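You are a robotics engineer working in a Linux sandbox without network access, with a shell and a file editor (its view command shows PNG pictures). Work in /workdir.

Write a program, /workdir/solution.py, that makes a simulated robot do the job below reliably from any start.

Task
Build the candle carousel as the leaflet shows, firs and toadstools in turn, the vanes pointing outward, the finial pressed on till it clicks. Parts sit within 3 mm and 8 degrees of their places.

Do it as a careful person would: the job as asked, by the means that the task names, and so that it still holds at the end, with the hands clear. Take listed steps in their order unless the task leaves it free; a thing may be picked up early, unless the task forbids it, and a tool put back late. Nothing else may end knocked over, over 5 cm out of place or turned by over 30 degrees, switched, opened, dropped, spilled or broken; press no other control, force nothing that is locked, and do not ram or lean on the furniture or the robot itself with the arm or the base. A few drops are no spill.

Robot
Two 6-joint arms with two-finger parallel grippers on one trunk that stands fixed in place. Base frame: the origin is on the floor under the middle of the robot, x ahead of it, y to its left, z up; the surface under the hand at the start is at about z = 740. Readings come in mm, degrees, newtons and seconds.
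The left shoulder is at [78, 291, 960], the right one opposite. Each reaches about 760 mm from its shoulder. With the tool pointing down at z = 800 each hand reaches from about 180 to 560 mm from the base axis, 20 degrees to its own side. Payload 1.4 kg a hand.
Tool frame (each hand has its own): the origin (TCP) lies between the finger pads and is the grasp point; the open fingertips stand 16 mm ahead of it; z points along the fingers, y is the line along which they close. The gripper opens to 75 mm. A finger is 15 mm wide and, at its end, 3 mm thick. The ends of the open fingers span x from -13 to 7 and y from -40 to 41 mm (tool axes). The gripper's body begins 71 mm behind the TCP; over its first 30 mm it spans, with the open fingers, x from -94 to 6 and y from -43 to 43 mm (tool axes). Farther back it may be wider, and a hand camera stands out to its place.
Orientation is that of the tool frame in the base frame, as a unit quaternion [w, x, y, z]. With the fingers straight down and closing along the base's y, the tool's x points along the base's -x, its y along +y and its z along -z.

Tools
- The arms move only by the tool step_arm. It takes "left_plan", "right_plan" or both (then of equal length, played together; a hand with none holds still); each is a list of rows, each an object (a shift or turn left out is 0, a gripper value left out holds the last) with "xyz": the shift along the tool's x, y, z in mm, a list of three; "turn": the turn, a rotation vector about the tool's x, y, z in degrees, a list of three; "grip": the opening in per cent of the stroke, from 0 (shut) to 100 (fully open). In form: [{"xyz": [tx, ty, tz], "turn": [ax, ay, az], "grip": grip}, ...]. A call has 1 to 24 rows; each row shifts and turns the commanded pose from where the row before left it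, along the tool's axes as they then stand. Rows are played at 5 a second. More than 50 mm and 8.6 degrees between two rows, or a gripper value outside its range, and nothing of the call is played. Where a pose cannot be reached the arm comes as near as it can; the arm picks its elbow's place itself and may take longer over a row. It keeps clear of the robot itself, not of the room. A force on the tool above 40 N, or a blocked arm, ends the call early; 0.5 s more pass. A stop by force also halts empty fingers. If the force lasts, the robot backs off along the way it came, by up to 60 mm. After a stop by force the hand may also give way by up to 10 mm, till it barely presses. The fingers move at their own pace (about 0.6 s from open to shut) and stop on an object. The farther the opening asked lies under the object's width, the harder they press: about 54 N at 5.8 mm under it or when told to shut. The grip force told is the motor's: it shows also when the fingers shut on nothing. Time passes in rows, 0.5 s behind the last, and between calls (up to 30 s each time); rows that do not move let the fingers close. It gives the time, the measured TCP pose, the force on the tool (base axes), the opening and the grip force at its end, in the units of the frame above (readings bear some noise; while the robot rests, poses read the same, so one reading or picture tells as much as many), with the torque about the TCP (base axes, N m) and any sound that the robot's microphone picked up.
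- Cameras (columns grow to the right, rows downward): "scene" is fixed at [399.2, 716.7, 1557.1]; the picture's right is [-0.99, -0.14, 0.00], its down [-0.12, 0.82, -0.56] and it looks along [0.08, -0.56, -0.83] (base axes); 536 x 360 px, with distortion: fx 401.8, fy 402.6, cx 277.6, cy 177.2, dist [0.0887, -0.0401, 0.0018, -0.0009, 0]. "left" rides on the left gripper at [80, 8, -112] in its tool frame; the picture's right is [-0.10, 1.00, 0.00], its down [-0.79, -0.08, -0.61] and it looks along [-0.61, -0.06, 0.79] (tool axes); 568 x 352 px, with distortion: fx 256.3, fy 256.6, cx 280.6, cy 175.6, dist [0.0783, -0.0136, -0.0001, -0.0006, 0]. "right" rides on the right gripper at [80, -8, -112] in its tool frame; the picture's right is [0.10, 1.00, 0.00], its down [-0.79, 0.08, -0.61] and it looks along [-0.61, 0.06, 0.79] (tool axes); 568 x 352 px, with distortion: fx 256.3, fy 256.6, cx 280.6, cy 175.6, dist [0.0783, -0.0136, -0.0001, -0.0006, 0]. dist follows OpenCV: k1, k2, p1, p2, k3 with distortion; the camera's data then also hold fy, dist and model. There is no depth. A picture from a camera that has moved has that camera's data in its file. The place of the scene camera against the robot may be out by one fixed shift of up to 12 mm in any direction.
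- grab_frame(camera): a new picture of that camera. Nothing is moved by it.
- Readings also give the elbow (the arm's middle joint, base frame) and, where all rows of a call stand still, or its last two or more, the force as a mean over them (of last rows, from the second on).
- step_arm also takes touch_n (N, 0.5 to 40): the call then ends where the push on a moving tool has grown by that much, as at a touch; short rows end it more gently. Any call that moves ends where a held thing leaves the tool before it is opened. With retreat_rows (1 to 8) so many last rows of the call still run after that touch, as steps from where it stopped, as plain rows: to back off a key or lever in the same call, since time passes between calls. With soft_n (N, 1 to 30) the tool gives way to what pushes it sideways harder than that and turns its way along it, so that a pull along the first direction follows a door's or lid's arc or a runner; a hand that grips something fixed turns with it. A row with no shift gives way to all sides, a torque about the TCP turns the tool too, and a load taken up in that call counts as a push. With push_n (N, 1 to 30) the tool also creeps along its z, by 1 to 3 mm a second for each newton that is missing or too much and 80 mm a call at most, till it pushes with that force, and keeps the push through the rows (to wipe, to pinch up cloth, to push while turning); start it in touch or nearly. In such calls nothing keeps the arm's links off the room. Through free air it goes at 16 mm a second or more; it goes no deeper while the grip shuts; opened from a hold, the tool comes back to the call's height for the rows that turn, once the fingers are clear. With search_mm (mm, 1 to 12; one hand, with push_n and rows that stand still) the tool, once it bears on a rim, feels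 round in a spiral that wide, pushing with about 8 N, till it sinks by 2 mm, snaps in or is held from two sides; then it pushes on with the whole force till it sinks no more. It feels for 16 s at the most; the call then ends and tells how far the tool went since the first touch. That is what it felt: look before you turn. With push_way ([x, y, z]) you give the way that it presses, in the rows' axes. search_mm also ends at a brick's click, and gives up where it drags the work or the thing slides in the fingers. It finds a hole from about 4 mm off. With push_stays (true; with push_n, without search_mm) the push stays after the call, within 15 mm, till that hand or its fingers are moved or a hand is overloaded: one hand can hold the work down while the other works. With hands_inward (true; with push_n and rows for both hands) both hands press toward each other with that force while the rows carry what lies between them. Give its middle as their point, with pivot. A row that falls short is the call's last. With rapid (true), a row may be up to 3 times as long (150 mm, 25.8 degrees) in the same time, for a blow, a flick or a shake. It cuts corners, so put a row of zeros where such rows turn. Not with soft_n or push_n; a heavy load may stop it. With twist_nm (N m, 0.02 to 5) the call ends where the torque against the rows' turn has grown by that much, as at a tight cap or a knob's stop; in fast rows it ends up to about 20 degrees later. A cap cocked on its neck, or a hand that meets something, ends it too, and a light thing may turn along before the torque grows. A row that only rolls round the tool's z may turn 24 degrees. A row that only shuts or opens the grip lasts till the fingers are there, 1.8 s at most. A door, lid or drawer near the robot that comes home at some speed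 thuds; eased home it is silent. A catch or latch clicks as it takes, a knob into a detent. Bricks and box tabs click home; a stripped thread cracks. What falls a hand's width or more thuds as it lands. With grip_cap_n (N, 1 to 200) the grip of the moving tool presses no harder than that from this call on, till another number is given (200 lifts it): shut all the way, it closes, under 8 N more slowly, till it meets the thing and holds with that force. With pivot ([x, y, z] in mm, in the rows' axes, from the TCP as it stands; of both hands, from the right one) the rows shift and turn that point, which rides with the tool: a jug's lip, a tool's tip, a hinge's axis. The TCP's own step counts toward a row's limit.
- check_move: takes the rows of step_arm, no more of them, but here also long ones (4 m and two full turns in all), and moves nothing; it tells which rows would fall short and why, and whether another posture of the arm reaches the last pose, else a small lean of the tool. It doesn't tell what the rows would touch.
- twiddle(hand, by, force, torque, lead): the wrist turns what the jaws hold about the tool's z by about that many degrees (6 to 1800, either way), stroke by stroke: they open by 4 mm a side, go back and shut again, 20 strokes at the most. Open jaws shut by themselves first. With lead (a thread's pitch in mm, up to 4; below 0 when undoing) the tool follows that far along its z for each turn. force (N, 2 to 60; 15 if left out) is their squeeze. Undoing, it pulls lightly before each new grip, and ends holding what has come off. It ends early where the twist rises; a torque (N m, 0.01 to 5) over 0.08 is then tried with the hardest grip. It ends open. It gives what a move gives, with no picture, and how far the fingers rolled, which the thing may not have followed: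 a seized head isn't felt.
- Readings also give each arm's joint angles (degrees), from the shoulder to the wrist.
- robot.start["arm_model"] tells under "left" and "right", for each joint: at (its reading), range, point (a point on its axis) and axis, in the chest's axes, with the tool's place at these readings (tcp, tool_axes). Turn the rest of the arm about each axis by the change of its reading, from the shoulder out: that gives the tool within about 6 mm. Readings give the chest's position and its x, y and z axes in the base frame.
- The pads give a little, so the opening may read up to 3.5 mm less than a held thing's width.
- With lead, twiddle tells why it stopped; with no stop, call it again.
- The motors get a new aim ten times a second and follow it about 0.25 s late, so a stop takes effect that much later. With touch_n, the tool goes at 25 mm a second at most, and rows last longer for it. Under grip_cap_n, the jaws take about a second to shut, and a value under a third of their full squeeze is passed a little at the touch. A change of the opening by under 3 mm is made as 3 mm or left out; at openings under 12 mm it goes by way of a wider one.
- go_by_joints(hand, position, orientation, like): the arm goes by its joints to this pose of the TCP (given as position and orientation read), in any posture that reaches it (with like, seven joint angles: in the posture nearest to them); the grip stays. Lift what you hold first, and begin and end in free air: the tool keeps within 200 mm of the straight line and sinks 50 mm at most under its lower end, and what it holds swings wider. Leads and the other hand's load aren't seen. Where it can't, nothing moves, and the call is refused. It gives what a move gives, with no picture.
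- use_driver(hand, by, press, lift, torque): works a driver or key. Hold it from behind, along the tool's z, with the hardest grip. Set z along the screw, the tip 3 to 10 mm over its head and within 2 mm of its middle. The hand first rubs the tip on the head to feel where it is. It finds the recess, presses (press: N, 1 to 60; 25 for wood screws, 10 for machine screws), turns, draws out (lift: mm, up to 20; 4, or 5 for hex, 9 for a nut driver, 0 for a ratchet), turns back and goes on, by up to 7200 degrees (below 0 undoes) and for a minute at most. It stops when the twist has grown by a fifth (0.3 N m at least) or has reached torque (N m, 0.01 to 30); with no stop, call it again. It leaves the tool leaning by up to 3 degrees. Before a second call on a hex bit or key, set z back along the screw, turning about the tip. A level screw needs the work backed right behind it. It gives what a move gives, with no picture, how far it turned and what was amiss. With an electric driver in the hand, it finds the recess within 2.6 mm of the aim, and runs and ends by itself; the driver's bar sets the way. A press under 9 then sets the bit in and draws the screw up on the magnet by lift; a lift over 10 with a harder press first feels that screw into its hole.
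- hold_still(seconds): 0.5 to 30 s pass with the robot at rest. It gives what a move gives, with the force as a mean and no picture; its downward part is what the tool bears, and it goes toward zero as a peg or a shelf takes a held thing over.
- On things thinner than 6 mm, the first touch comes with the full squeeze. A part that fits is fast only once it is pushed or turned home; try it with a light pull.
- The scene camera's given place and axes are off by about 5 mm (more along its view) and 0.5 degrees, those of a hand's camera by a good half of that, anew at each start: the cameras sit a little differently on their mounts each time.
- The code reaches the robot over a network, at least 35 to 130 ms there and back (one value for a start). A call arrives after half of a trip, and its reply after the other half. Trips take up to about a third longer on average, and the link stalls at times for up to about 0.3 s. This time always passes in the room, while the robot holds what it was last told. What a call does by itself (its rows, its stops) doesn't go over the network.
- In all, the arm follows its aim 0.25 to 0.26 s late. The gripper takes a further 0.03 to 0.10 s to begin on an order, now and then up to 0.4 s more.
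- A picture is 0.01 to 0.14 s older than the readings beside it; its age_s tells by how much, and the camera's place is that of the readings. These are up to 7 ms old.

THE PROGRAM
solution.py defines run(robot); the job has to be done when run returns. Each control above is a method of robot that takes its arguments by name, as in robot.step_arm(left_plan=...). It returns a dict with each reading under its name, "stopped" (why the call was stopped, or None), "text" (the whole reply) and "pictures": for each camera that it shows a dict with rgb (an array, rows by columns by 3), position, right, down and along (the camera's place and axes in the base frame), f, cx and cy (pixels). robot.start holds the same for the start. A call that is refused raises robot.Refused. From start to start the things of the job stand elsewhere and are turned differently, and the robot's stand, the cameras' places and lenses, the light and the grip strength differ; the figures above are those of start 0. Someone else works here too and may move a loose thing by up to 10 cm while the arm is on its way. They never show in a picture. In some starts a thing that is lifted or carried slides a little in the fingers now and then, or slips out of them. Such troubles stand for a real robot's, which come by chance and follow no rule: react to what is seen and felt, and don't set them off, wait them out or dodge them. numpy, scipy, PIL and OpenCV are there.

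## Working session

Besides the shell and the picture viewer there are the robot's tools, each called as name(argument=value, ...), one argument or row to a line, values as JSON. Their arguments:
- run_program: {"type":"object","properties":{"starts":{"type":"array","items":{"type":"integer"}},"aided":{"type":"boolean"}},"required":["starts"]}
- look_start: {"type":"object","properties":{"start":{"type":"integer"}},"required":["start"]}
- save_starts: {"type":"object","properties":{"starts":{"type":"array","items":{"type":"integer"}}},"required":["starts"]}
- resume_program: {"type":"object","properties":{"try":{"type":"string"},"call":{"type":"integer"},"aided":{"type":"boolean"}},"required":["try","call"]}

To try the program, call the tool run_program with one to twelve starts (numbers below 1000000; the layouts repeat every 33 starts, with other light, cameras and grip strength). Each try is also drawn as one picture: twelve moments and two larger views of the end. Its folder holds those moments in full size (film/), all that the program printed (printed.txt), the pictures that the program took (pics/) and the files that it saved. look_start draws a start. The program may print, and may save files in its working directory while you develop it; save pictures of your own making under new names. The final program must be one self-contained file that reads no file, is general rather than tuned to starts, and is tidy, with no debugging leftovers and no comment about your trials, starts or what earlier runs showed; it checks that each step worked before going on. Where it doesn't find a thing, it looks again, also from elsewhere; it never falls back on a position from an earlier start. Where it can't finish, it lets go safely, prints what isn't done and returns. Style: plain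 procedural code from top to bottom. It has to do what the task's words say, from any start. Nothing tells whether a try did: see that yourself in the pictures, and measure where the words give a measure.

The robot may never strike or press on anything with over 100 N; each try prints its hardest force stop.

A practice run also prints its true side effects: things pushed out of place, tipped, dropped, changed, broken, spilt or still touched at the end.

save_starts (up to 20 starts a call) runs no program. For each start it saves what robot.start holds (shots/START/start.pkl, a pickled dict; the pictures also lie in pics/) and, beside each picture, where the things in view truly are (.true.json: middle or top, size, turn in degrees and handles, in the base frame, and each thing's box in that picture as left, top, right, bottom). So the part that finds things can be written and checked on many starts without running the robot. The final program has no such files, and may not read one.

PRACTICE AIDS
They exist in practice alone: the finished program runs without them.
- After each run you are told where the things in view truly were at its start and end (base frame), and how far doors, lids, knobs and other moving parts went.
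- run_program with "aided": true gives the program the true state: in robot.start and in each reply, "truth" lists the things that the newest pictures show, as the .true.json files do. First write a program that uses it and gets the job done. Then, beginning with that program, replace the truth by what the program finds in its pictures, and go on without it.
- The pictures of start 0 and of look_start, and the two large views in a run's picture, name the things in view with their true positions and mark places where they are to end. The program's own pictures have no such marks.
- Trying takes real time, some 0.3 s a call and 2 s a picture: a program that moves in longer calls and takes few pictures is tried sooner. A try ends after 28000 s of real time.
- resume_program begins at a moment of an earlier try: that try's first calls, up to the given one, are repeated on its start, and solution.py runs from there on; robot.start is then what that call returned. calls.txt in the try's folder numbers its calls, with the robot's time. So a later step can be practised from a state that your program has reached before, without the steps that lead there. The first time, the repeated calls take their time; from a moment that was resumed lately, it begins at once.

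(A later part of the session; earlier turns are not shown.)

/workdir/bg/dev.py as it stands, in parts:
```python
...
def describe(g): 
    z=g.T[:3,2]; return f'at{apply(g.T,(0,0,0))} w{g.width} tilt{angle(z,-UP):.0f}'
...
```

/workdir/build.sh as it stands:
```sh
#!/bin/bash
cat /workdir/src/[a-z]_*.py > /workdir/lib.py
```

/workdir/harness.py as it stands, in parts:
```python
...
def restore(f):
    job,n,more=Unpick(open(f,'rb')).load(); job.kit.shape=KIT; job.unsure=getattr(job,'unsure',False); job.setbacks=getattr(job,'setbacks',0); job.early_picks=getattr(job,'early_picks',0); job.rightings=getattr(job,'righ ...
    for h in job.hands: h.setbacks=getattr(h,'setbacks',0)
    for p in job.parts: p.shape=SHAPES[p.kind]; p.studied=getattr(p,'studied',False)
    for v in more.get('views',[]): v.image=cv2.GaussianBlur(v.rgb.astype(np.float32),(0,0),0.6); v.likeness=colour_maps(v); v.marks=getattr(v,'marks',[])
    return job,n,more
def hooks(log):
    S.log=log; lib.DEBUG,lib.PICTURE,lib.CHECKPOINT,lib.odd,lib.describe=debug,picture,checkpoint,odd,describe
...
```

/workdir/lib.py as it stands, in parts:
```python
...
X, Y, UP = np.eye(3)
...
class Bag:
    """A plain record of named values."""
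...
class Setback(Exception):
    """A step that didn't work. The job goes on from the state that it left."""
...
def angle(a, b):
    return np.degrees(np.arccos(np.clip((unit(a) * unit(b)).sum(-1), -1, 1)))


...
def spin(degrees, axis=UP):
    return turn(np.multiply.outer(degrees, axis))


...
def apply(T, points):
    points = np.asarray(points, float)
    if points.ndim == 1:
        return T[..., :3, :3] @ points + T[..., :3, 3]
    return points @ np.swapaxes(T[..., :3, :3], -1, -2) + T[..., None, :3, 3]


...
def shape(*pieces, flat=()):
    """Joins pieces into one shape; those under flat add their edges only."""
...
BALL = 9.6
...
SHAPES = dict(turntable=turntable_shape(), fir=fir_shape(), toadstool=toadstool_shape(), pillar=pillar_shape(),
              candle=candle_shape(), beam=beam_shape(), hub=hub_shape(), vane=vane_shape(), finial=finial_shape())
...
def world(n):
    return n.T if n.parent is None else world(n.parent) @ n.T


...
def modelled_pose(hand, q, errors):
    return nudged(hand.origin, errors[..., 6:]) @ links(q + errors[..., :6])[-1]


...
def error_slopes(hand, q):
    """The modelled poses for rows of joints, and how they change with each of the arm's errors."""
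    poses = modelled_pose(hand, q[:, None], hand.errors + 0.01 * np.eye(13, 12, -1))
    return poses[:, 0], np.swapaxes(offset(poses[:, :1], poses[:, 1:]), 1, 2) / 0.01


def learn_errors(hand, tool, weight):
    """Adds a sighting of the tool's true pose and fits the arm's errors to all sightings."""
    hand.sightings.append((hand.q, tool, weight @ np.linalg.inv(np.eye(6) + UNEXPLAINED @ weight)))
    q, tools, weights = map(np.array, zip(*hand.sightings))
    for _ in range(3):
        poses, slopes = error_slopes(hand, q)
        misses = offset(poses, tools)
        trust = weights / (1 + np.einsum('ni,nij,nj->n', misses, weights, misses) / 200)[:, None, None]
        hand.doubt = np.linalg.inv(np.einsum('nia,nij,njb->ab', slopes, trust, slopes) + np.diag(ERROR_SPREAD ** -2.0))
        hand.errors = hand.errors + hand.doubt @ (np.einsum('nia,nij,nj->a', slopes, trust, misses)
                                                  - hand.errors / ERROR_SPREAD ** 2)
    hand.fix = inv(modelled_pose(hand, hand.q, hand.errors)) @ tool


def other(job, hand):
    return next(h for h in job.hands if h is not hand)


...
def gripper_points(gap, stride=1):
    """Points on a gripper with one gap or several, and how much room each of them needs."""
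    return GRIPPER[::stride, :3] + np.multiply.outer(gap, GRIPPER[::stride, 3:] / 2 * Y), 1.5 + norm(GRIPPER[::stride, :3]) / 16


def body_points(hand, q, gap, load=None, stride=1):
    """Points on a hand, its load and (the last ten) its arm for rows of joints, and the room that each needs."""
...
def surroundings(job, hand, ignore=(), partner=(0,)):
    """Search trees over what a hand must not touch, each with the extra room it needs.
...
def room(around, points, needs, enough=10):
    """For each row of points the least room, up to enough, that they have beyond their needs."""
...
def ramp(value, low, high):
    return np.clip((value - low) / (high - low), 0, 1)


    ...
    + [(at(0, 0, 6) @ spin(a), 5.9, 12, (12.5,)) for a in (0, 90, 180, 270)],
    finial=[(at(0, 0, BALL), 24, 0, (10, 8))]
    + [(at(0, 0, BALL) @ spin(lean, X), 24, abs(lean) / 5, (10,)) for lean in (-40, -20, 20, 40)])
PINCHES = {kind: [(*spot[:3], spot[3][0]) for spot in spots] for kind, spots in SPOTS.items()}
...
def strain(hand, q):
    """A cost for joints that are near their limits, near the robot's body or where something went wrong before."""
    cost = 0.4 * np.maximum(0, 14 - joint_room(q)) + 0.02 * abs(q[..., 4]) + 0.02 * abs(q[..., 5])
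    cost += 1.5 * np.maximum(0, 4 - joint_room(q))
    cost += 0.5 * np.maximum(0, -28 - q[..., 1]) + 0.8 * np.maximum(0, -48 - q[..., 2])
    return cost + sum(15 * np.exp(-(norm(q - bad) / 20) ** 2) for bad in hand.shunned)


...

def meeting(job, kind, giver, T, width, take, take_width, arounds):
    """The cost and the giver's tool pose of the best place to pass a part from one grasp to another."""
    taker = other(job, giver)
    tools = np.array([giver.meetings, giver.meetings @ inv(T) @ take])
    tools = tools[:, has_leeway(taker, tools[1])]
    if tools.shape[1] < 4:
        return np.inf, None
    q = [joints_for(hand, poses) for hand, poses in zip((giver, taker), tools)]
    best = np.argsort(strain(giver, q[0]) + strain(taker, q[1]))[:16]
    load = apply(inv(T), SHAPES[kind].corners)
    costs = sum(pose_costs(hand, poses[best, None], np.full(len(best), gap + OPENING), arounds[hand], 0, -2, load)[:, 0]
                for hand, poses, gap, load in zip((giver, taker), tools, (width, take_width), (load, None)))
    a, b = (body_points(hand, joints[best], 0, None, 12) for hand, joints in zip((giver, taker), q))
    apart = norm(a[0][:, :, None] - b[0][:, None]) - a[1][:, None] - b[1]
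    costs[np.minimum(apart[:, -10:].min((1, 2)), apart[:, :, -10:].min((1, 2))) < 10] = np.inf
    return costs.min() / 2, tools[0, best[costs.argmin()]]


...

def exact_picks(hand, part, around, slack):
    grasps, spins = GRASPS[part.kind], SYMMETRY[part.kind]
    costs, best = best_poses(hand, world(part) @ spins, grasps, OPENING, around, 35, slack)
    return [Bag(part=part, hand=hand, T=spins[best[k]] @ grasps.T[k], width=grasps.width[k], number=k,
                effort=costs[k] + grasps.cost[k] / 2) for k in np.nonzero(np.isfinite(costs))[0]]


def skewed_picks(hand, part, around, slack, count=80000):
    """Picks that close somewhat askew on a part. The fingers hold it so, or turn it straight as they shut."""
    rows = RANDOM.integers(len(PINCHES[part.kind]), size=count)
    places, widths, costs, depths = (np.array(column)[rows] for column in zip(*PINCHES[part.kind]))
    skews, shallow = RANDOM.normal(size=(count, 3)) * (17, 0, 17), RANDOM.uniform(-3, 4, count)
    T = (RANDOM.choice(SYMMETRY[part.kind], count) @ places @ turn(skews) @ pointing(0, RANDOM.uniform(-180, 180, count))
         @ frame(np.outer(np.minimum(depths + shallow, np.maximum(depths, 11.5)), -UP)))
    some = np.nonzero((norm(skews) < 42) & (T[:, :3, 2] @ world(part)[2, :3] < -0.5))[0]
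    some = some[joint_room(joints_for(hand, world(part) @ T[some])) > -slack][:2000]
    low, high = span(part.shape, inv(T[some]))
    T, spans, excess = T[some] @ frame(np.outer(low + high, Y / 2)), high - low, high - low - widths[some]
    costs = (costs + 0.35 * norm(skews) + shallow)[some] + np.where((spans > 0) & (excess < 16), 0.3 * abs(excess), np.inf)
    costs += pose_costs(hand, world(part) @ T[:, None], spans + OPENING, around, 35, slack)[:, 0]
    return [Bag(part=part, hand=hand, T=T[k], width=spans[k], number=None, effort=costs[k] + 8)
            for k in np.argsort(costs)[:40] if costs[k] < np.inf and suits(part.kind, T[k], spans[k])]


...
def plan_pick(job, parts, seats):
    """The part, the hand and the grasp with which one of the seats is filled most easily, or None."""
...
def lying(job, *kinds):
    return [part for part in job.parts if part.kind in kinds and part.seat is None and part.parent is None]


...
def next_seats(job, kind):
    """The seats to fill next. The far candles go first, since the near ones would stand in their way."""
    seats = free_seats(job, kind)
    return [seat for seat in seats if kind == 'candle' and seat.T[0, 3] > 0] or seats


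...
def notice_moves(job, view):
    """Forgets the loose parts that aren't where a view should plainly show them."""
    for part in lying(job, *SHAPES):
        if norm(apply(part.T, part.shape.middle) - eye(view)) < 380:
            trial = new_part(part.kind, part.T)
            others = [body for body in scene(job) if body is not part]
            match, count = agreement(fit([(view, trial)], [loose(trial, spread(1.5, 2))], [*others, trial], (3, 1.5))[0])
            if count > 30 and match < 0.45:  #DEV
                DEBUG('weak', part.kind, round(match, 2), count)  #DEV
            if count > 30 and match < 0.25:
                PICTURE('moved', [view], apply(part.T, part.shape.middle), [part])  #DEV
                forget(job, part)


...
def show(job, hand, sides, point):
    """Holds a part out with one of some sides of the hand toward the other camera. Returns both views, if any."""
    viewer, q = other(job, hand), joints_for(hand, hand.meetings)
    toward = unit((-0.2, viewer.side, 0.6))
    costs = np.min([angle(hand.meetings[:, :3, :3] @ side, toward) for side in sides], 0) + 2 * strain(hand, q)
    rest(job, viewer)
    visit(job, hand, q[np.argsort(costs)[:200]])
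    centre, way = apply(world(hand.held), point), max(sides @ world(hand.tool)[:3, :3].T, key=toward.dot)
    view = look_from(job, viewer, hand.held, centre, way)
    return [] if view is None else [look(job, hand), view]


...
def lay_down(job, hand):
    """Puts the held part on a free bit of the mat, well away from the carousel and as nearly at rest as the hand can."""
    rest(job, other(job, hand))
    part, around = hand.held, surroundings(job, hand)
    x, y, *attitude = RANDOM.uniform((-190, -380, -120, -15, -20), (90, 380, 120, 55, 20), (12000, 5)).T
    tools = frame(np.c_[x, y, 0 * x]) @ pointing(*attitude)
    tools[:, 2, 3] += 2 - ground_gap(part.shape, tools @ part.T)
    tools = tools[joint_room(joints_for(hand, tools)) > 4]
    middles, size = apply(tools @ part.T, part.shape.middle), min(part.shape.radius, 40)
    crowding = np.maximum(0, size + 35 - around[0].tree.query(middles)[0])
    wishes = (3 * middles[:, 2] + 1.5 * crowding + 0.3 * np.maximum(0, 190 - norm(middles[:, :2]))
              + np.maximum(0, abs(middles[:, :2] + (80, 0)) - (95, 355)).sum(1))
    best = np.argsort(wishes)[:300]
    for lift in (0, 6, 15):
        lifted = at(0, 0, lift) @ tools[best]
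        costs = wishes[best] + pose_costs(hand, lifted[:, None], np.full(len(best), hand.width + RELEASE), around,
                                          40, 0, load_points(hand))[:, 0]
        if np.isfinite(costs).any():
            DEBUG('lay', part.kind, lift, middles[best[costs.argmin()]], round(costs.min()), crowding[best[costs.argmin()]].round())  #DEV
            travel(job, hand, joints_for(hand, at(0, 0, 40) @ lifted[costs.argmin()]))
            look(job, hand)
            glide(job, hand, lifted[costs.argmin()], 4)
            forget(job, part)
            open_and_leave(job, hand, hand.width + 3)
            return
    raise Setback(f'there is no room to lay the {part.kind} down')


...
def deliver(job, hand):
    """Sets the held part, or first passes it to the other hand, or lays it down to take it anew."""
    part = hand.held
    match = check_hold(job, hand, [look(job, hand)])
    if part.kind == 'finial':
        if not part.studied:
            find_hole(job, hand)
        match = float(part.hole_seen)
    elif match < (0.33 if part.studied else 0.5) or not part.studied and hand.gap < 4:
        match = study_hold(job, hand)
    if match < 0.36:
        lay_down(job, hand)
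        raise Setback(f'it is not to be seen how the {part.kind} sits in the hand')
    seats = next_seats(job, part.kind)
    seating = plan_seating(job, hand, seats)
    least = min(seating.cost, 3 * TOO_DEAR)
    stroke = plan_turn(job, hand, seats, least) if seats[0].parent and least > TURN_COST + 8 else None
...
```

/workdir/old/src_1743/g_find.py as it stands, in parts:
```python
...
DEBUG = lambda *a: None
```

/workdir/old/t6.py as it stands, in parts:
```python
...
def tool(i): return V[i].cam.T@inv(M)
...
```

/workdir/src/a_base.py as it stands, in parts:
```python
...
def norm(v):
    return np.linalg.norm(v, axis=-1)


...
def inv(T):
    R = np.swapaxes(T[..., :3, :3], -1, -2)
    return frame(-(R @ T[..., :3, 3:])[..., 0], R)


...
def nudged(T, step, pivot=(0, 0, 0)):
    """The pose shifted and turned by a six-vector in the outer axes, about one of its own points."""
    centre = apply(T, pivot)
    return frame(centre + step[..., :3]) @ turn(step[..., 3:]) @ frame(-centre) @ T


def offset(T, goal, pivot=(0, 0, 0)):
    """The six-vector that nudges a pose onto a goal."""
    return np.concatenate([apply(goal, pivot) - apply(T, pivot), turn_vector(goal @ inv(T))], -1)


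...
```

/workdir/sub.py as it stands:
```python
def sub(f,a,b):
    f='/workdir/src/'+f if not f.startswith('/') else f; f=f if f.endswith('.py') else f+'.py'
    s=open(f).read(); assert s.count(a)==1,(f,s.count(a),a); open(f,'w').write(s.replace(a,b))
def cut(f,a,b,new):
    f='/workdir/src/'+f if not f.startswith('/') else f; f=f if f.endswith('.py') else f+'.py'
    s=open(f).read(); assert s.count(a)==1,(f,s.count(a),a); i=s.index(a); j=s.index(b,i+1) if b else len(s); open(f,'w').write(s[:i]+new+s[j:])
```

View /workdir/v/a.png

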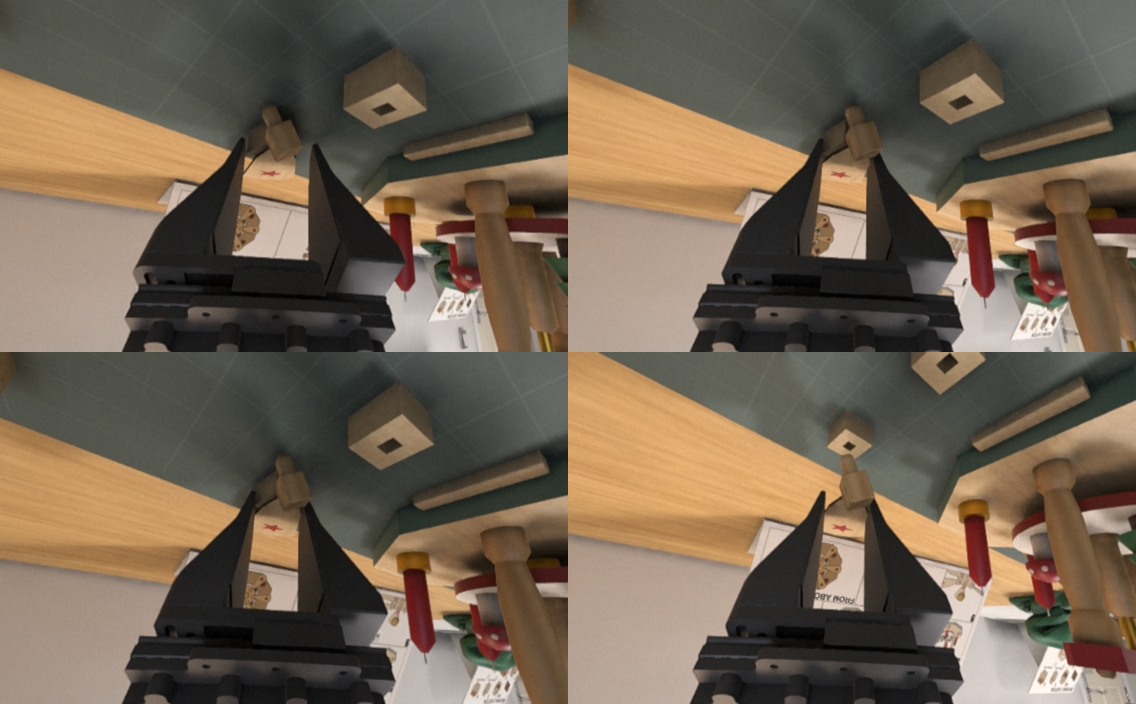

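```bash
cd /workdir && export OMP_NUM_THREADS=1 OPENBLAS_NUM_THREADS=1 && sed -n '/^def nudged/,/^def [a-z_]*(.*$/p;/^def offset/,/^$/p' src/a_base.py | head -40; cat > t.py <<'E'
from harness import *
import copy
hooks(open('/dev/null','w'))
def learn(hand, s, N, TH):
    hand.sightings.append(s); stat=0; shift=np.zeros(3)
    if len(hand.sightings)>15:
        q, tools, weights = map(np.array, zip(*hand.sightings[-N:]))
        poses, slopes = error_slopes(hand, q); slopes=slopes[...,[6,7,11]]
        misses=offset(poses,tools)
        g=np.einsum('nia,nij,nj->a',slopes,weights,misses); W=np.einsum('nia,nij,njb->ab',slopes,weights,slopes)+np.diag([.003,.003,.2])
        shift=np.linalg.solve(W,g); stat=shift@g
        if stat>TH:
            e=hand.errors.copy(); e[[6,7,11]]+=shift
            M=nudged(hand.origin,e[6:])@inv(nudged(hand.origin,hand.errors[6:]))
            hand.sightings[:-N]=[(a,M@b,c) for a,b,c in hand.sightings[:-N]]; hand.errors=e
    q, tools, weights = map(np.array, zip(*hand.sightings))
    for _ in range(1 if len(q)>5 else 3):
        poses, slopes = error_slopes(hand, q)
        misses = offset(poses, tools)
        trust = weights / (1 + np.einsum('ni,nij,nj->n', misses, weights, misses) / 200)[:, None, None]
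        hand.doubt = np.linalg.inv(np.einsum('nia,nij,njb->ab', slopes, trust, slopes) + np.diag(ERROR_SPREAD ** -2.0))
        hand.errors = hand.errors + hand.doubt @ (np.einsum('nia,nij,nj->a', slopes, trust, misses) - hand.errors / ERROR_SPREAD ** 2)
    return stat,shift
for d in sorted(glob.glob('runs/03[04]_start*')):
    job,_,_=restore(sorted(glob.glob(d+'/ck*.pkl'))[-1])
    for h in job.hands:
        Sg=list(h.sightings); out=[]
        for N,TH in ((3,1e9),(3,60),(3,120)):
            h.sightings=[]; h.errors=np.zeros(12); E=[];St=[]
            for k,s in enumerate(Sg):
                if k>15: E.append(norm(offset(modelled_pose(h,s[0],h.errors),s[1])[:3]))
                St.append(learn(h,s,N,TH)[0])
            out.append(f'{np.percentile(E,[50,90,99]).round(1)} n{(np.array(St)>TH).sum()}')
            if TH>1e8: out.append(f'stat {np.percentile(St,[90,99,100]).round()}')
        print(d[5:],h.name[0],len(Sg),*out,flush=True)
E
timeout 560 python3 t.py
```

```text
def nudged(T, step, pivot=(0, 0, 0)):
    """The pose shifted and turned by a six-vector in the outer axes, about one of its own points."""
    centre = apply(T, pivot)
    return frame(centre + step[..., :3]) @ turn(step[..., 3:]) @ frame(-centre) @ T


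def offset(T, goal, pivot=(0, 0, 0)):
def offset(T, goal, pivot=(0, 0, 0)):
    """The six-vector that nudges a pose onto a goal."""
    return np.concatenate([apply(goal, pivot) - apply(T, pivot), turn_vector(goal @ inv(T))], -1)

030_start168 l 374 [1.6 2.9 8.4] n0 stat [17. 55. 66.] [1.5 3.  7.8] n2 [1.6 2.9 8.4] n0
030_start168 r 327 [1.3 2.8 7.4] n0 stat [15. 35. 48.] [1.3 2.8 7.4] n0 [1.3 2.8 7.4] n0
030_start172 l 284 [1.5 2.5 3.7] n0 stat [13. 21. 22.] [1.5 2.5 3.7] n0 [1.5 2.5 3.7] n0
030_start172 r 215 [1.1 2.4 3.9] n0 stat [11. 22. 29.] [1.1 2.4 3.9] n0 [1.1 2.4 3.9] n0
030_start173 l 307 [1.4 3.1 6. ] n0 stat [ 18. 307. 429.] [1.5 3.4 5.2] n5 [1.3 3.  5.4] n2
030_start173 r 270 [1.6 3.9 6.6] n0 stat [20. 64. 70.] [1.5 3.9 6.8] n5 [1.6 3.9 6.6] n0
030_start177 l 334 [1.6 3.8 5.6] n0 stat [24. 60. 81.] [2.2 3.8 6.4] n5 [1.6 3.8 5.6] n0
030_start177 r 292 [1.2 2.9 4. ] n0 stat [22. 51. 58.] [1.2 2.9 4. ] n0 [1.2 2.9 4. ] n0
030_start181 l 396 [1.3 2.4 4.8] n0 stat [11. 42. 46.] [1.3 2.4 4.8] n0 [1.3 2.4 4.8] n0
030_start181 r 352 [1.2 3.1 5.6] n0 stat [16. 51. 56.] [1.2 3.1 5.6] n0 [1.2 3.1 5.6] n0
030_start190 l 296 [1.5 2.4 3.4] n0 stat [11. 33. 59.] [1.5 2.4 3.4] n0 [1.5 2.4 3.4] n0
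030_start190 r 300 [1.3 2.7 3.6] n0 stat [13. 30. 36.] [1.3 2.7 3.6] n0 [1.3 2.7 3.6] n0
030_start194 l 296 [1.4 2.7 3.8] n0 stat [13. 20. 28.] [1.4 2.7 3.8] n0 [1.4 2.7 3.8] n0
030_start194 r 291 [1.5 2.8 3.7] n0 stat [15. 30. 38.] [1.5 2.8 3.7] n0 [1.5 2.8 3.7] n0
034_start198 l 223 [1.5 2.5 3.4] n0 stat [12. 25. 30.] [1.5 2.5 3.4] n0 [1.5 2.5 3.4] n0
034_start198 r 237 [1.2 2.6 3.7] n0 stat [ 9. 35. 53.] [1.2 2.6 3.7] n0 [1.2 2.6 3.7] n0
034_start199 l 342 [1.4 2.6 5.6] n0 stat [17. 38. 52.] [1.4 2.6 5.6] n0 [1.4 2.6 5.6] n0
034_start199 r 327 [1.8 3.2 5.8] n0 stat [24. 50. 67.] [2.  3.8 6.8] n4 [1.8 3.2 5.8] n0
034_start202 l 323 [1.3 2.5 3.5] n0 stat [15. 33. 38.] [1.3 2.5 3.5] n0 [1.3 2.5 3.5] n0
034_start202 r 306 [1.2 2.3 3.5] n0 stat [11. 29. 46.] [1.2 2.3 3.5] n0 [1.2 2.3 3.5] n0
034_start203 l 295 [1.6 7.  9.7] n0 stat [164. 333. 552.] [1.4 2.7 6.4] n3 [1.5 2.8 6.4] n1
034_start203 r 333 [ 2.2 12.7 16.1] n0 stat [392. 698. 801.] [1.5 3.  6.3] n5 [1.5 3.  6.3] n2
034_start204 l 289 [1.5 2.7 4.9] n0 stat [15. 38. 66.] [1.5 3.  6.3] n2 [1.5 2.7 4.9] n0
034_start204 r 295 [1.2 2.7 3.9] n0 stat [17. 54. 62.] [1.3 2.8 4. ] n2 [1.2 2.7 3.9] n0
034_start205 l 251 [1.2 2.2 3. ] n0 stat [ 9. 14. 20.] [1.2 2.2 3. ] n0 [1.2 2.2 3. ] n0
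034_start205 r 215 [1.3 2.6 5. ] n0 stat [11. 25. 59.] [1.3 2.6 5. ] n0 [1.3 2.6 5. ] n0
034_start207 l 281 [1.4 2.4 5.7] n0 stat [ 12.  60. 109.] [2.  3.7 5. ] n1 [1.4 2.4 5.7] n0
034_start207 r 281 [1.3 3.3 5. ] n0 stat [20. 60. 69.] [1.2 3.9 6.1] n4 [1.3 3.3 5. ] n0
```

```bash
cd /workdir && export OMP_NUM_THREADS=1 OPENBLAS_NUM_THREADS=1 && cat > e.py <<'E'
from sub import *
cut('d_arm','def learn_errors','def other(','''def normal_equations(hand, sightings, scale):
    """The weight and the pull that sightings put on the arm's errors. Those far off the scale count less."""
    q, tools, weights = map(np.array, zip(*sightings))
    poses, slopes = error_slopes(hand, q)
    misses = offset(poses, tools)
    trust = weights / (1 + np.einsum('ni,nij,nj->n', misses, weights, misses) / scale)[:, None, None]
    return np.einsum('nia,nij,njb->ab', slopes, trust, slopes), np.einsum('nia,nij,nj->a', slopes, trust, misses)


def notice_shift(hand):
    """If the last three sightings agree that the mat has been pushed, moves the older ones along with it."""
    weight, pull = normal_equations(hand, hand.sightings[-3:], np.inf)
    level = np.diag([0] * 6 + [1, 1, 0, 0, 0, 1])
    shift = np.linalg.solve(level @ weight @ level + np.diag([0.003] * 11 + [0.2]), level @ pull)
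    if shift @ pull > 120:
        DEBUG('SHIFT', hand.name, shift[6:], round(shift @ pull))  #DEV
        move = nudged(hand.origin, (hand.errors + shift)[6:]) @ inv(nudged(hand.origin, hand.errors[6:]))
        hand.sightings[:-3] = [(q, move @ tool, weight) for q, tool, weight in hand.sightings[:-3]]
        hand.errors = hand.errors + shift


def learn_errors(hand, tool, weight):
    """Adds a sighting of the tool's true pose and fits the arm's errors to all sightings."""
    hand.sightings.append((hand.q, tool, weight @ np.linalg.inv(np.eye(6) + UNEXPLAINED @ weight)))
    if len(hand.sightings) > 15:
        notice_shift(hand)
    for _ in range(3):
        weight, pull = normal_equations(hand, hand.sightings, 200)
        hand.doubt = np.linalg.inv(weight + np.diag(ERROR_SPREAD ** -2.0))
        hand.errors = hand.errors + hand.doubt @ (pull - hand.errors / ERROR_SPREAD ** 2)
    hand.fix = inv(modelled_pose(hand, hand.q, hand.errors)) @ tool


''')
sub('i_track',"        if norm(apply(part.T, part.shape.middle) - eye(view)) < 380:","        if view.found and norm(apply(part.T, part.shape.middle) - eye(view)) < 380:")
sub('h_plan',"""    finial=[(at(0, 0, BALL), 24, 0, (10, 8))]
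    + [(at(0, 0, BALL) @ spin(lean, X), 24, abs(lean) / 5, (10,)) for lean in (-40, -20, 20, 40)])""",
"""    finial=[(at(0, 0, BALL) @ spin(lean, X), 24, abs(lean) / 5 + 2 * (depth - 7), (depth,))
            for lean in (0, -20, 20, -40, 40) for depth in (7, 10)])""")
sub('h_plan',"""    best = np.argsort(strain(giver, q[0]) + strain(taker, q[1]))[:16]
""","""    best = np.argsort(strain(giver, q[0]) + strain(taker, q[1]) + overhang(tools[0]))[:16]
""")
sub('h_plan',"""    a, b = (body_points(hand, joints[best], 0, None, 12)""","""    costs += overhang(tools[0, best])
    a, b = (body_points(hand, joints[best], 0, None, 12)""")
sub('h_plan',"def meeting(job, kind,",'''def overhang(tools):
    """A cost for holding a part where it would fall on the carousel."""
    return 10 * (1 - ramp(norm(tools[:, :2, 3]), 70, 170))


def meeting(job, kind,''')
sub('i_track',"""for side in sides], 0) + 2 * strain(hand, q)
""","""for side in sides], 0)
    costs += 2 * (strain(hand, q) + overhang(hand.meetings))
""")
sub('k_run',"""    if part.kind == 'finial':
        if not part.studied:""","""    if part.kind == 'finial':
        if apply(part.T, BALL * UP)[2] > 13:
            lay_down(job, hand)
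            raise Setback('the finial has slid to the fingertips')
        if not part.studied:""")
sub('j_steps',"""              + np.maximum(0, abs(middles[:, :2] + (80, 0)) - (95, 355)).sum(1))""","""              + np.maximum(0, abs(middles[:, :2] + (80, 0)) - (95, 355)).sum(1) + norm(middles - world(part)[:3, 3]) / 25)""")
E
python3 e.py; grep -n "p.match" src/g_find.py; cat src/g_find.py | sed -n '/^def search/,$p'
```

```text
364:    DEBUG('survey', len(views), [k for k in COUNTS if missing(job, k)], [(p.kind, round(p.match, 2)) for p in job.parts if p.match < .58])  #DEV
def search_places(job, views, kind, places, slack):
    """Adds the parts of a kind that the views plainly show near the places. Returns those that they may show."""
    doubtful = []
    for place in places:
        if missing(job, kind) and (slack > 10 or not is_taken(job, place)):
            part = best_at(job, views, kind, place, slack)
            FOUND(kind, place, part)  #DEV
            if part is not None and part.match > SURE:
                accept(job, part)
            elif part is not None and part.match > LIKELY:
                doubtful.append(part)
    return doubtful


def find_threaded_beam(job, views):
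    """Finds a beam that hangs on the spindle."""
    views = views_of(job, views, 45 * X + 105 * UP, 3) + views_of(job, views, -45 * X + 105 * UP, 3)
    if len(views) > 1 and missing(job, 'beam') and seated(job, 'turntable'):
        for view in views:
            view.covered = mask_of(view, view.blockers)
        heights, spins, tilts = RANDOM.uniform((60, 0, -12), (140, 180, 12), (4000, 3)).T
        for pose in narrowed(views, 'beam', frame(np.outer(heights, UP)) @ spin(spins) @ spin(tilts, Y), 4, False):
            part = new_part('beam', pose)
            part.match = refine(job, part, views, spread(2, 5), (4, 2.5, 1.5))
            if part.match > SURE and norm(part.T[:2, 3]) < 8:
                accept(job, part)


def find_parts(job, views):
    """Finds the parts that aren't known yet: on seats, in racks, by their marks, and last by any edges left over.

    Returns the finds that it is less sure of, the best first.
    """
    find_seated(job, views)
    find_threaded_beam(job, views)
    for kind, homes in HOMES.items():
        for home in homes[:len(homes) * bool(missing(job, kind))]:
            part = new_part(kind, home)
            near = views_of(job, views, apply(home, MARKS[kind].point), 6)
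            part.match = refine(job, part, near, spread(1.5, 1), (3, 1.5))
            if part.match > LIKELY and not is_taken(job, apply(part.T, MARKS[kind].point)):
                job.parts.append(part)
    doubtful = []
    for by_mark in (True, False):
        for kind in ('candle', 'toadstool', 'fir', 'finial', 'vane', 'turntable', 'hub', 'beam', 'pillar'):
            if missing(job, kind):
                for view in views:
                    view.covered = explained(job, view)
                places = anchors(job, views, MARKS[kind])[:14] if by_mark else leftovers(job, views)
                doubtful += search_places(job, views, kind, places, MARKS[kind].slack if by_mark else 30)
    return sorted(doubtful, key=lambda part: -part.match)


def search(job):
    """Looks for the parts that aren't known: round the place where one was lost, or else all over the table."""
    if job.last_seen is not None:
        place, job.last_seen = job.last_seen, None
        views = look_round(job, place)
        if len(views) > 1:
            find_parts(job, views)
        return
    views = []
    for hand in job.hands:
        if other(job, hand).sightings:
            rest(job, other(job, hand))
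        views += [] if hand.sightings else find_kit(job, hand)
        views += survey(job, hand, 25 * bool(job.surveys))
    for view in views:
        view.covered = explained(job, view)
    if not job.surveys:
        find_leaflet(job, views)
    job.surveys += 1
    for part in find_parts(job, views):
        accept(job, part)
    DEBUG('survey', len(views), [k for k in COUNTS if missing(job, k)], [(p.kind, round(p.match, 2)) for p in job.parts if p.match < .58])  #DEV
```

```bash
cd /workdir && export OMP_NUM_THREADS=1 OPENBLAS_NUM_THREADS=1 && sed -i 's/for p in job.parts if p.match < .58\])  #DEV/for p in job.parts if getattr(p, "match", 1) < .58])  #DEV/' src/g_find.py && ./build.sh && cat > t.py <<'E'
from harness import *
hooks(open('/dev/null','w'))
d=sorted(glob.glob('runs/*_start203'))[-1]
job,_,_=restore(d+'/ck0874.pkl'); h=job.hands[1]
job0,_,_=restore(d+'/ck0855.pkl')
part=min(lying(job0,'vane'),key=lambda p:norm(apply(p.T,p.shape.middle)[:2]-(77,-160)))
T=inv(h.held.T); tool=part.T@T; hand=job0.hands[1]
around=surroundings(job0,hand,[part],partner=())
for gap in (25,29,33,39): 
    pts,needs=gripper_points(gap); print(gap,room(around,apply(tool[None],pts),needs))
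for picker in (exact_picks,skewed_picks):
    for p in sorted(picker(hand,part,around,0),key=lambda p:p.effort)[:10]:
        pts,needs=gripper_points(p.width); print(picker.__name__,round(p.effort),describe(p),room(around,apply((part.T@p.T)[None],pts),needs))
for kind in SHAPES:
    job1,_,_=restore(d+'/ck0056.pkl')
    for part in lying(job1,kind)[:2]:
      for hand in job1.hands:
        around=surroundings(job1,hand,[part],partner=())
        P=sorted(exact_picks(hand,part,around,0),key=lambda p:p.effort)[:12]
        if P: print(kind,[round(float(room(around,apply((part.T@p.T)[None],gripper_points(p.width)[0]),gripper_points(p.width)[1])[0]),1) for p in P])
E
python3 t.py
```

```text
25 [-1.53]
29 [-1.32]
33 [-0.43]
39 [1.61]
skewed_picks 17 at[22.21 -1.96 23.57] w25.78936699919874 tilt50 [-1.54]
skewed_picks 19 at[-6.23 -2.99 27.04] w16.221269252012327 tilt56 [4.13]
skewed_picks 19 at[-4.23 -2.93 29.  ] w16.65381520540237 tilt35 [6.02]
skewed_picks 19 at[39.75 -4.27 22.86] w32.07959415423029 tilt56 [3.37]
skewed_picks 19 at[21.37 -3.63 24.91] w25.100929027024833 tilt46 [-1.71]
skewed_picks 19 at[22.03 -3.12 23.84] w25.351417035298415 tilt49 [-1.6]
skewed_picks 19 at[-4.79 -2.91 27.08] w17.51669173599999 tilt45 [5.63]
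skewed_picks 19 at[21.39 -3.33 25.07] w25.060354974110705 tilt45 [-1.48]
skewed_picks 20 at[-4.93 -1.94 24.  ] w16.588405181358233 tilt53 [2.43]
skewed_picks 20 at[57.28 -2.66 23.83] w35.979925413423246 tilt55 [2.77]
turntable [10.0, 8.6, 5.0, 10.0, 10.0, 10.0, 10.0, 10.0, 10.0, 10.0, 10.0, 5.0]
turntable [10.0]
fir [8.5, 7.8, 7.5, 7.5, 10.0, 10.0, 10.0, 10.0, 10.0, 9.2, 10.0, 10.0]
fir [0.5]
fir [8.8, 8.2, 7.8, 6.5, 10.0, 8.4, 9.1, 9.0, 7.4, 10.0, 10.0, 10.0]
toadstool [9.7, 4.3, 10.0, 10.0, 6.9, 3.9]
toadstool [10.0, 10.0, 10.0, 10.0, 10.0, 4.2, 10.0, 10.0, 10.0, 10.0, 10.0, 7.6]
toadstool [10.0, 10.0, 10.0, 10.0, 3.7, 10.0, 10.0, 10.0, 10.0, 6.7, 10.0, 10.0]
pillar [10.0, 10.0, 10.0, 10.0, 10.0, 10.0, 10.0, 10.0, 10.0, 10.0, 10.0, 10.0]
pillar [10.0, 10.0, 10.0, 10.0, 10.0, 10.0, 7.0, 10.0, 10.0, 10.0, 10.0, 10.0]
candle [10.0, 10.0, 10.0, 10.0, 10.0, 10.0, 10.0, 10.0, 10.0, 10.0, 10.0, 10.0]
candle [10.0, 10.0, 10.0, 10.0, 10.0, 10.0, 10.0, 10.0, 10.0, 10.0, 10.0, 10.0]
candle [10.0, 10.0, 10.0, 10.0, 10.0, 10.0, 10.0, 10.0, 10.0, 10.0, 10.0, 10.0]
candle [10.0, 10.0, 10.0, 10.0, 10.0, 10.0, 10.0, 10.0, 10.0, 10.0, 10.0, 10.0]
beam [0.6, 0.6, 0.6, 0.6, 0.6, 0.6, 0.6, 0.6]
hub [10.0, 10.0, 10.0, 10.0, 10.0, 10.0, 10.0, 10.0, 10.0, 10.0, 10.0, 10.0]
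hub [10.0, 10.0, 10.0, 10.0, 10.0, 10.0, 10.0, 10.0, 10.0, 10.0, 10.0, 10.0]
vane [8.4, 6.3, 9.0, 7.8, 7.8, 7.9, 5.8, 7.3, 6.7, 5.2, 5.3, 6.7]
vane [1.7, 0.4, 0.1, 9.0, 1.1, 8.4, 6.3, 7.8, 7.8, 0.4, 7.9, 5.7]
finial [2.6, 2.0, 5.6, 5.0, 1.4, 4.3, 1.5, 4.4, 3.2, 2.2, 1.3, 3.9]
```

```bash
cd /workdir && export OMP_NUM_THREADS=1 OPENBLAS_NUM_THREADS=1 && cat > e.py <<'E'
from sub import *
sub('h_plan','def exact_picks(','''def new_pick(hand, part, around, T, width, number, effort):
    """A way to take a part. The effort is greater where the fingers might shut on something else as well."""
    points, needs = gripper_points(width)
    spare = room(around, apply(world(part) @ T[None], points[needs < 5]), needs[needs < 5], 0.5)[0]
    return Bag(part=part, hand=hand, T=T, width=width, number=number, effort=effort + 7 * (0.5 - spare))


def exact_picks(''')
sub('h_plan',"""    return [Bag(part=part, hand=hand, T=spins[best[k]] @ grasps.T[k], width=grasps.width[k], number=k,
                effort=costs[k] + grasps.cost[k] / 2) for k in np.nonzero(np.isfinite(costs))[0]]""",
"""    return [new_pick(hand, part, around, spins[best[k]] @ grasps.T[k], grasps.width[k], k, costs[k] + grasps.cost[k] / 2)
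            for k in np.nonzero(np.isfinite(costs))[0]]""")
sub('h_plan',"[Bag(part=part, hand=hand, T=T[k], width=spans[k], number=None, effort=costs[k] + 8)","[new_pick(hand, part, around, T[k], spans[k], None, costs[k] + 8)")
E
python3 e.py; ./build.sh; cat > t.py <<'E'
from harness import *
hooks(open('/dev/null','w'))
for d in sorted(glob.glob('runs/03[04]_start*')):
    L=[l for l in open(d+'/log.txt') if 'fetch finial' in l]
    if not L: continue
    n=int(L[0].split()[0]); f=[c for c in sorted(glob.glob(d+'/ck*.pkl')) if int(c[-8:-4])<=n][-1]
    job,_,_=restore(f); t=time.time()
    if not lying(job,'finial'): continue
    p=plan_pick(job,lying(job,'finial'),next_seats(job,'finial'))
    depth=apply(inv(p.T),BALL*UP)[2]
    print(d[5:],' '.join(L[0].split()[3:6]),'|',p.hand.name,round(p.effort),np.round(p.onward),describe(p),'depth',round(depth,1),round(angle(p.part.T[:3,2],UP)),f'{time.time()-t:.1f}s',flush=True)
E
timeout 500 python3 t.py
```

```text
030_start168 right 5 2.0 | right 8 8.0 at[ 6.63  3.83 16.03] w24 tilt50 depth 10.0 0 6.6s
030_start173 left 2 1.0 | left 7 1.0 at[ 1.54 -1.83 16.18] w24 tilt20 depth 7.0 0 5.6s
030_start177 right 4 2.0 | right 7 8.0 at[-6.33  1.12 17.26] w24 tilt40 depth 10.0 0 6.7s
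030_start181 right 8 8.0 | right 12 15.0 at[-2.96 -1.71 19.  ] w24 tilt20 depth 10.0 0 6.4s
030_start190 right 3 1.0 | right 6 7.0 at[-3.83 -3.21 18.26] w24 tilt30 depth 10.0 0 7.5s
030_start194 right 3 34.0 | right 5 2.0 at[ 1.2   3.29 15.66] w24 tilt30 depth 7.0 0 7.7s
034_start198 left 2 1.0 | left 5 7.0 at[-3.37 -0.59 19.  ] w24 tilt20 depth 10.0 0 8.5s
034_start199 right 5 2.0 | right 8 8.0 at[ 4.13 -4.92 17.26] w24 tilt40 depth 10.0 0 6.1s
034_start202 right 5 2.0 | right 7 8.0 at[-4.13  4.92 17.26] w24 tilt40 depth 10.0 0 7.2s
034_start203 right 6 2.0 | right 18 8.0 at[ 2.62  7.2  16.03] w24 tilt50 depth 10.0 0 5.2s
034_start204 right 5 2.0 | right 8 8.0 at[-5.57  3.21 17.26] w24 tilt40 depth 10.0 0 7.2s
034_start205 left 2 1.0 | left 4 4.0 at[ 1.05 -0.61 16.49] w24 tilt10 depth 7.0 0 7.5s
034_start207 left 2 1.0 | left 5 7.0 at[-0.59  3.37 19.  ] w24 tilt20 depth 10.0 0 7.4s
```

```bash
cd /workdir && export OMP_NUM_THREADS=1 OPENBLAS_NUM_THREADS=1 && sed -i 's/for depth in (7, 10)\])/for depth in (7, 8.5, 10)])/' src/h_plan.py && ./build.sh && timeout 500 python3 t.py; cat solution.py
```

```text
030_start168 right 5 2.0 | right 9 5.0 at[ 4.99  4.19 15.06] w24 tilt50 depth 8.5 0 10.0s
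030_start173 left 2 1.0 | left 7 1.0 at[ 1.54 -1.83 16.18] w24 tilt20 depth 7.0 0 8.2s
030_start177 right 4 2.0 | right 9 5.0 at[-5.38  0.95 16.11] w24 tilt40 depth 8.5 0 9.5s
030_start181 right 8 8.0 | right 12 15.0 at[-2.96 -1.71 19.  ] w24 tilt20 depth 10.0 0 9.3s
030_start190 right 3 1.0 | right 7 4.0 at[-3.26 -2.73 16.96] w24 tilt30 depth 8.5 0 11.0s
030_start194 right 3 34.0 | right 5 2.0 at[ 1.2   3.29 15.66] w24 tilt30 depth 7.0 0 11.0s
034_start198 left 2 1.0 | left 5 5.0 at[-2.86 -0.5  17.59] w24 tilt20 depth 8.5 0 12.4s
034_start199 right 5 2.0 | right 8 5.0 at[ 3.51 -4.19 16.11] w24 tilt40 depth 8.5 0 8.6s
034_start202 right 5 2.0 | right 7 8.0 at[-4.13  4.92 17.26] w24 tilt40 depth 10.0 0 10.3s
034_start203 right 6 2.0 | right 18 8.0 at[ 2.62  7.2  16.03] w24 tilt50 depth 10.0 0 7.8s
034_start204 right 5 2.0 | right 8 8.0 at[-5.57  3.21 17.26] w24 tilt40 depth 10.0 0 11.0s
034_start205 left 2 1.0 | left 4 4.0 at[ 1.05 -0.61 16.49] w24 tilt10 depth 7.0 0 11.3s
034_start207 left 2 1.0 | left 6 4.0 at[-0.5   2.86 17.59] w24 tilt20 depth 8.5 0 11.1s
import sys; sys.path.insert(0,'/workdir')
import harness
def run(robot): harness.main(robot)
```

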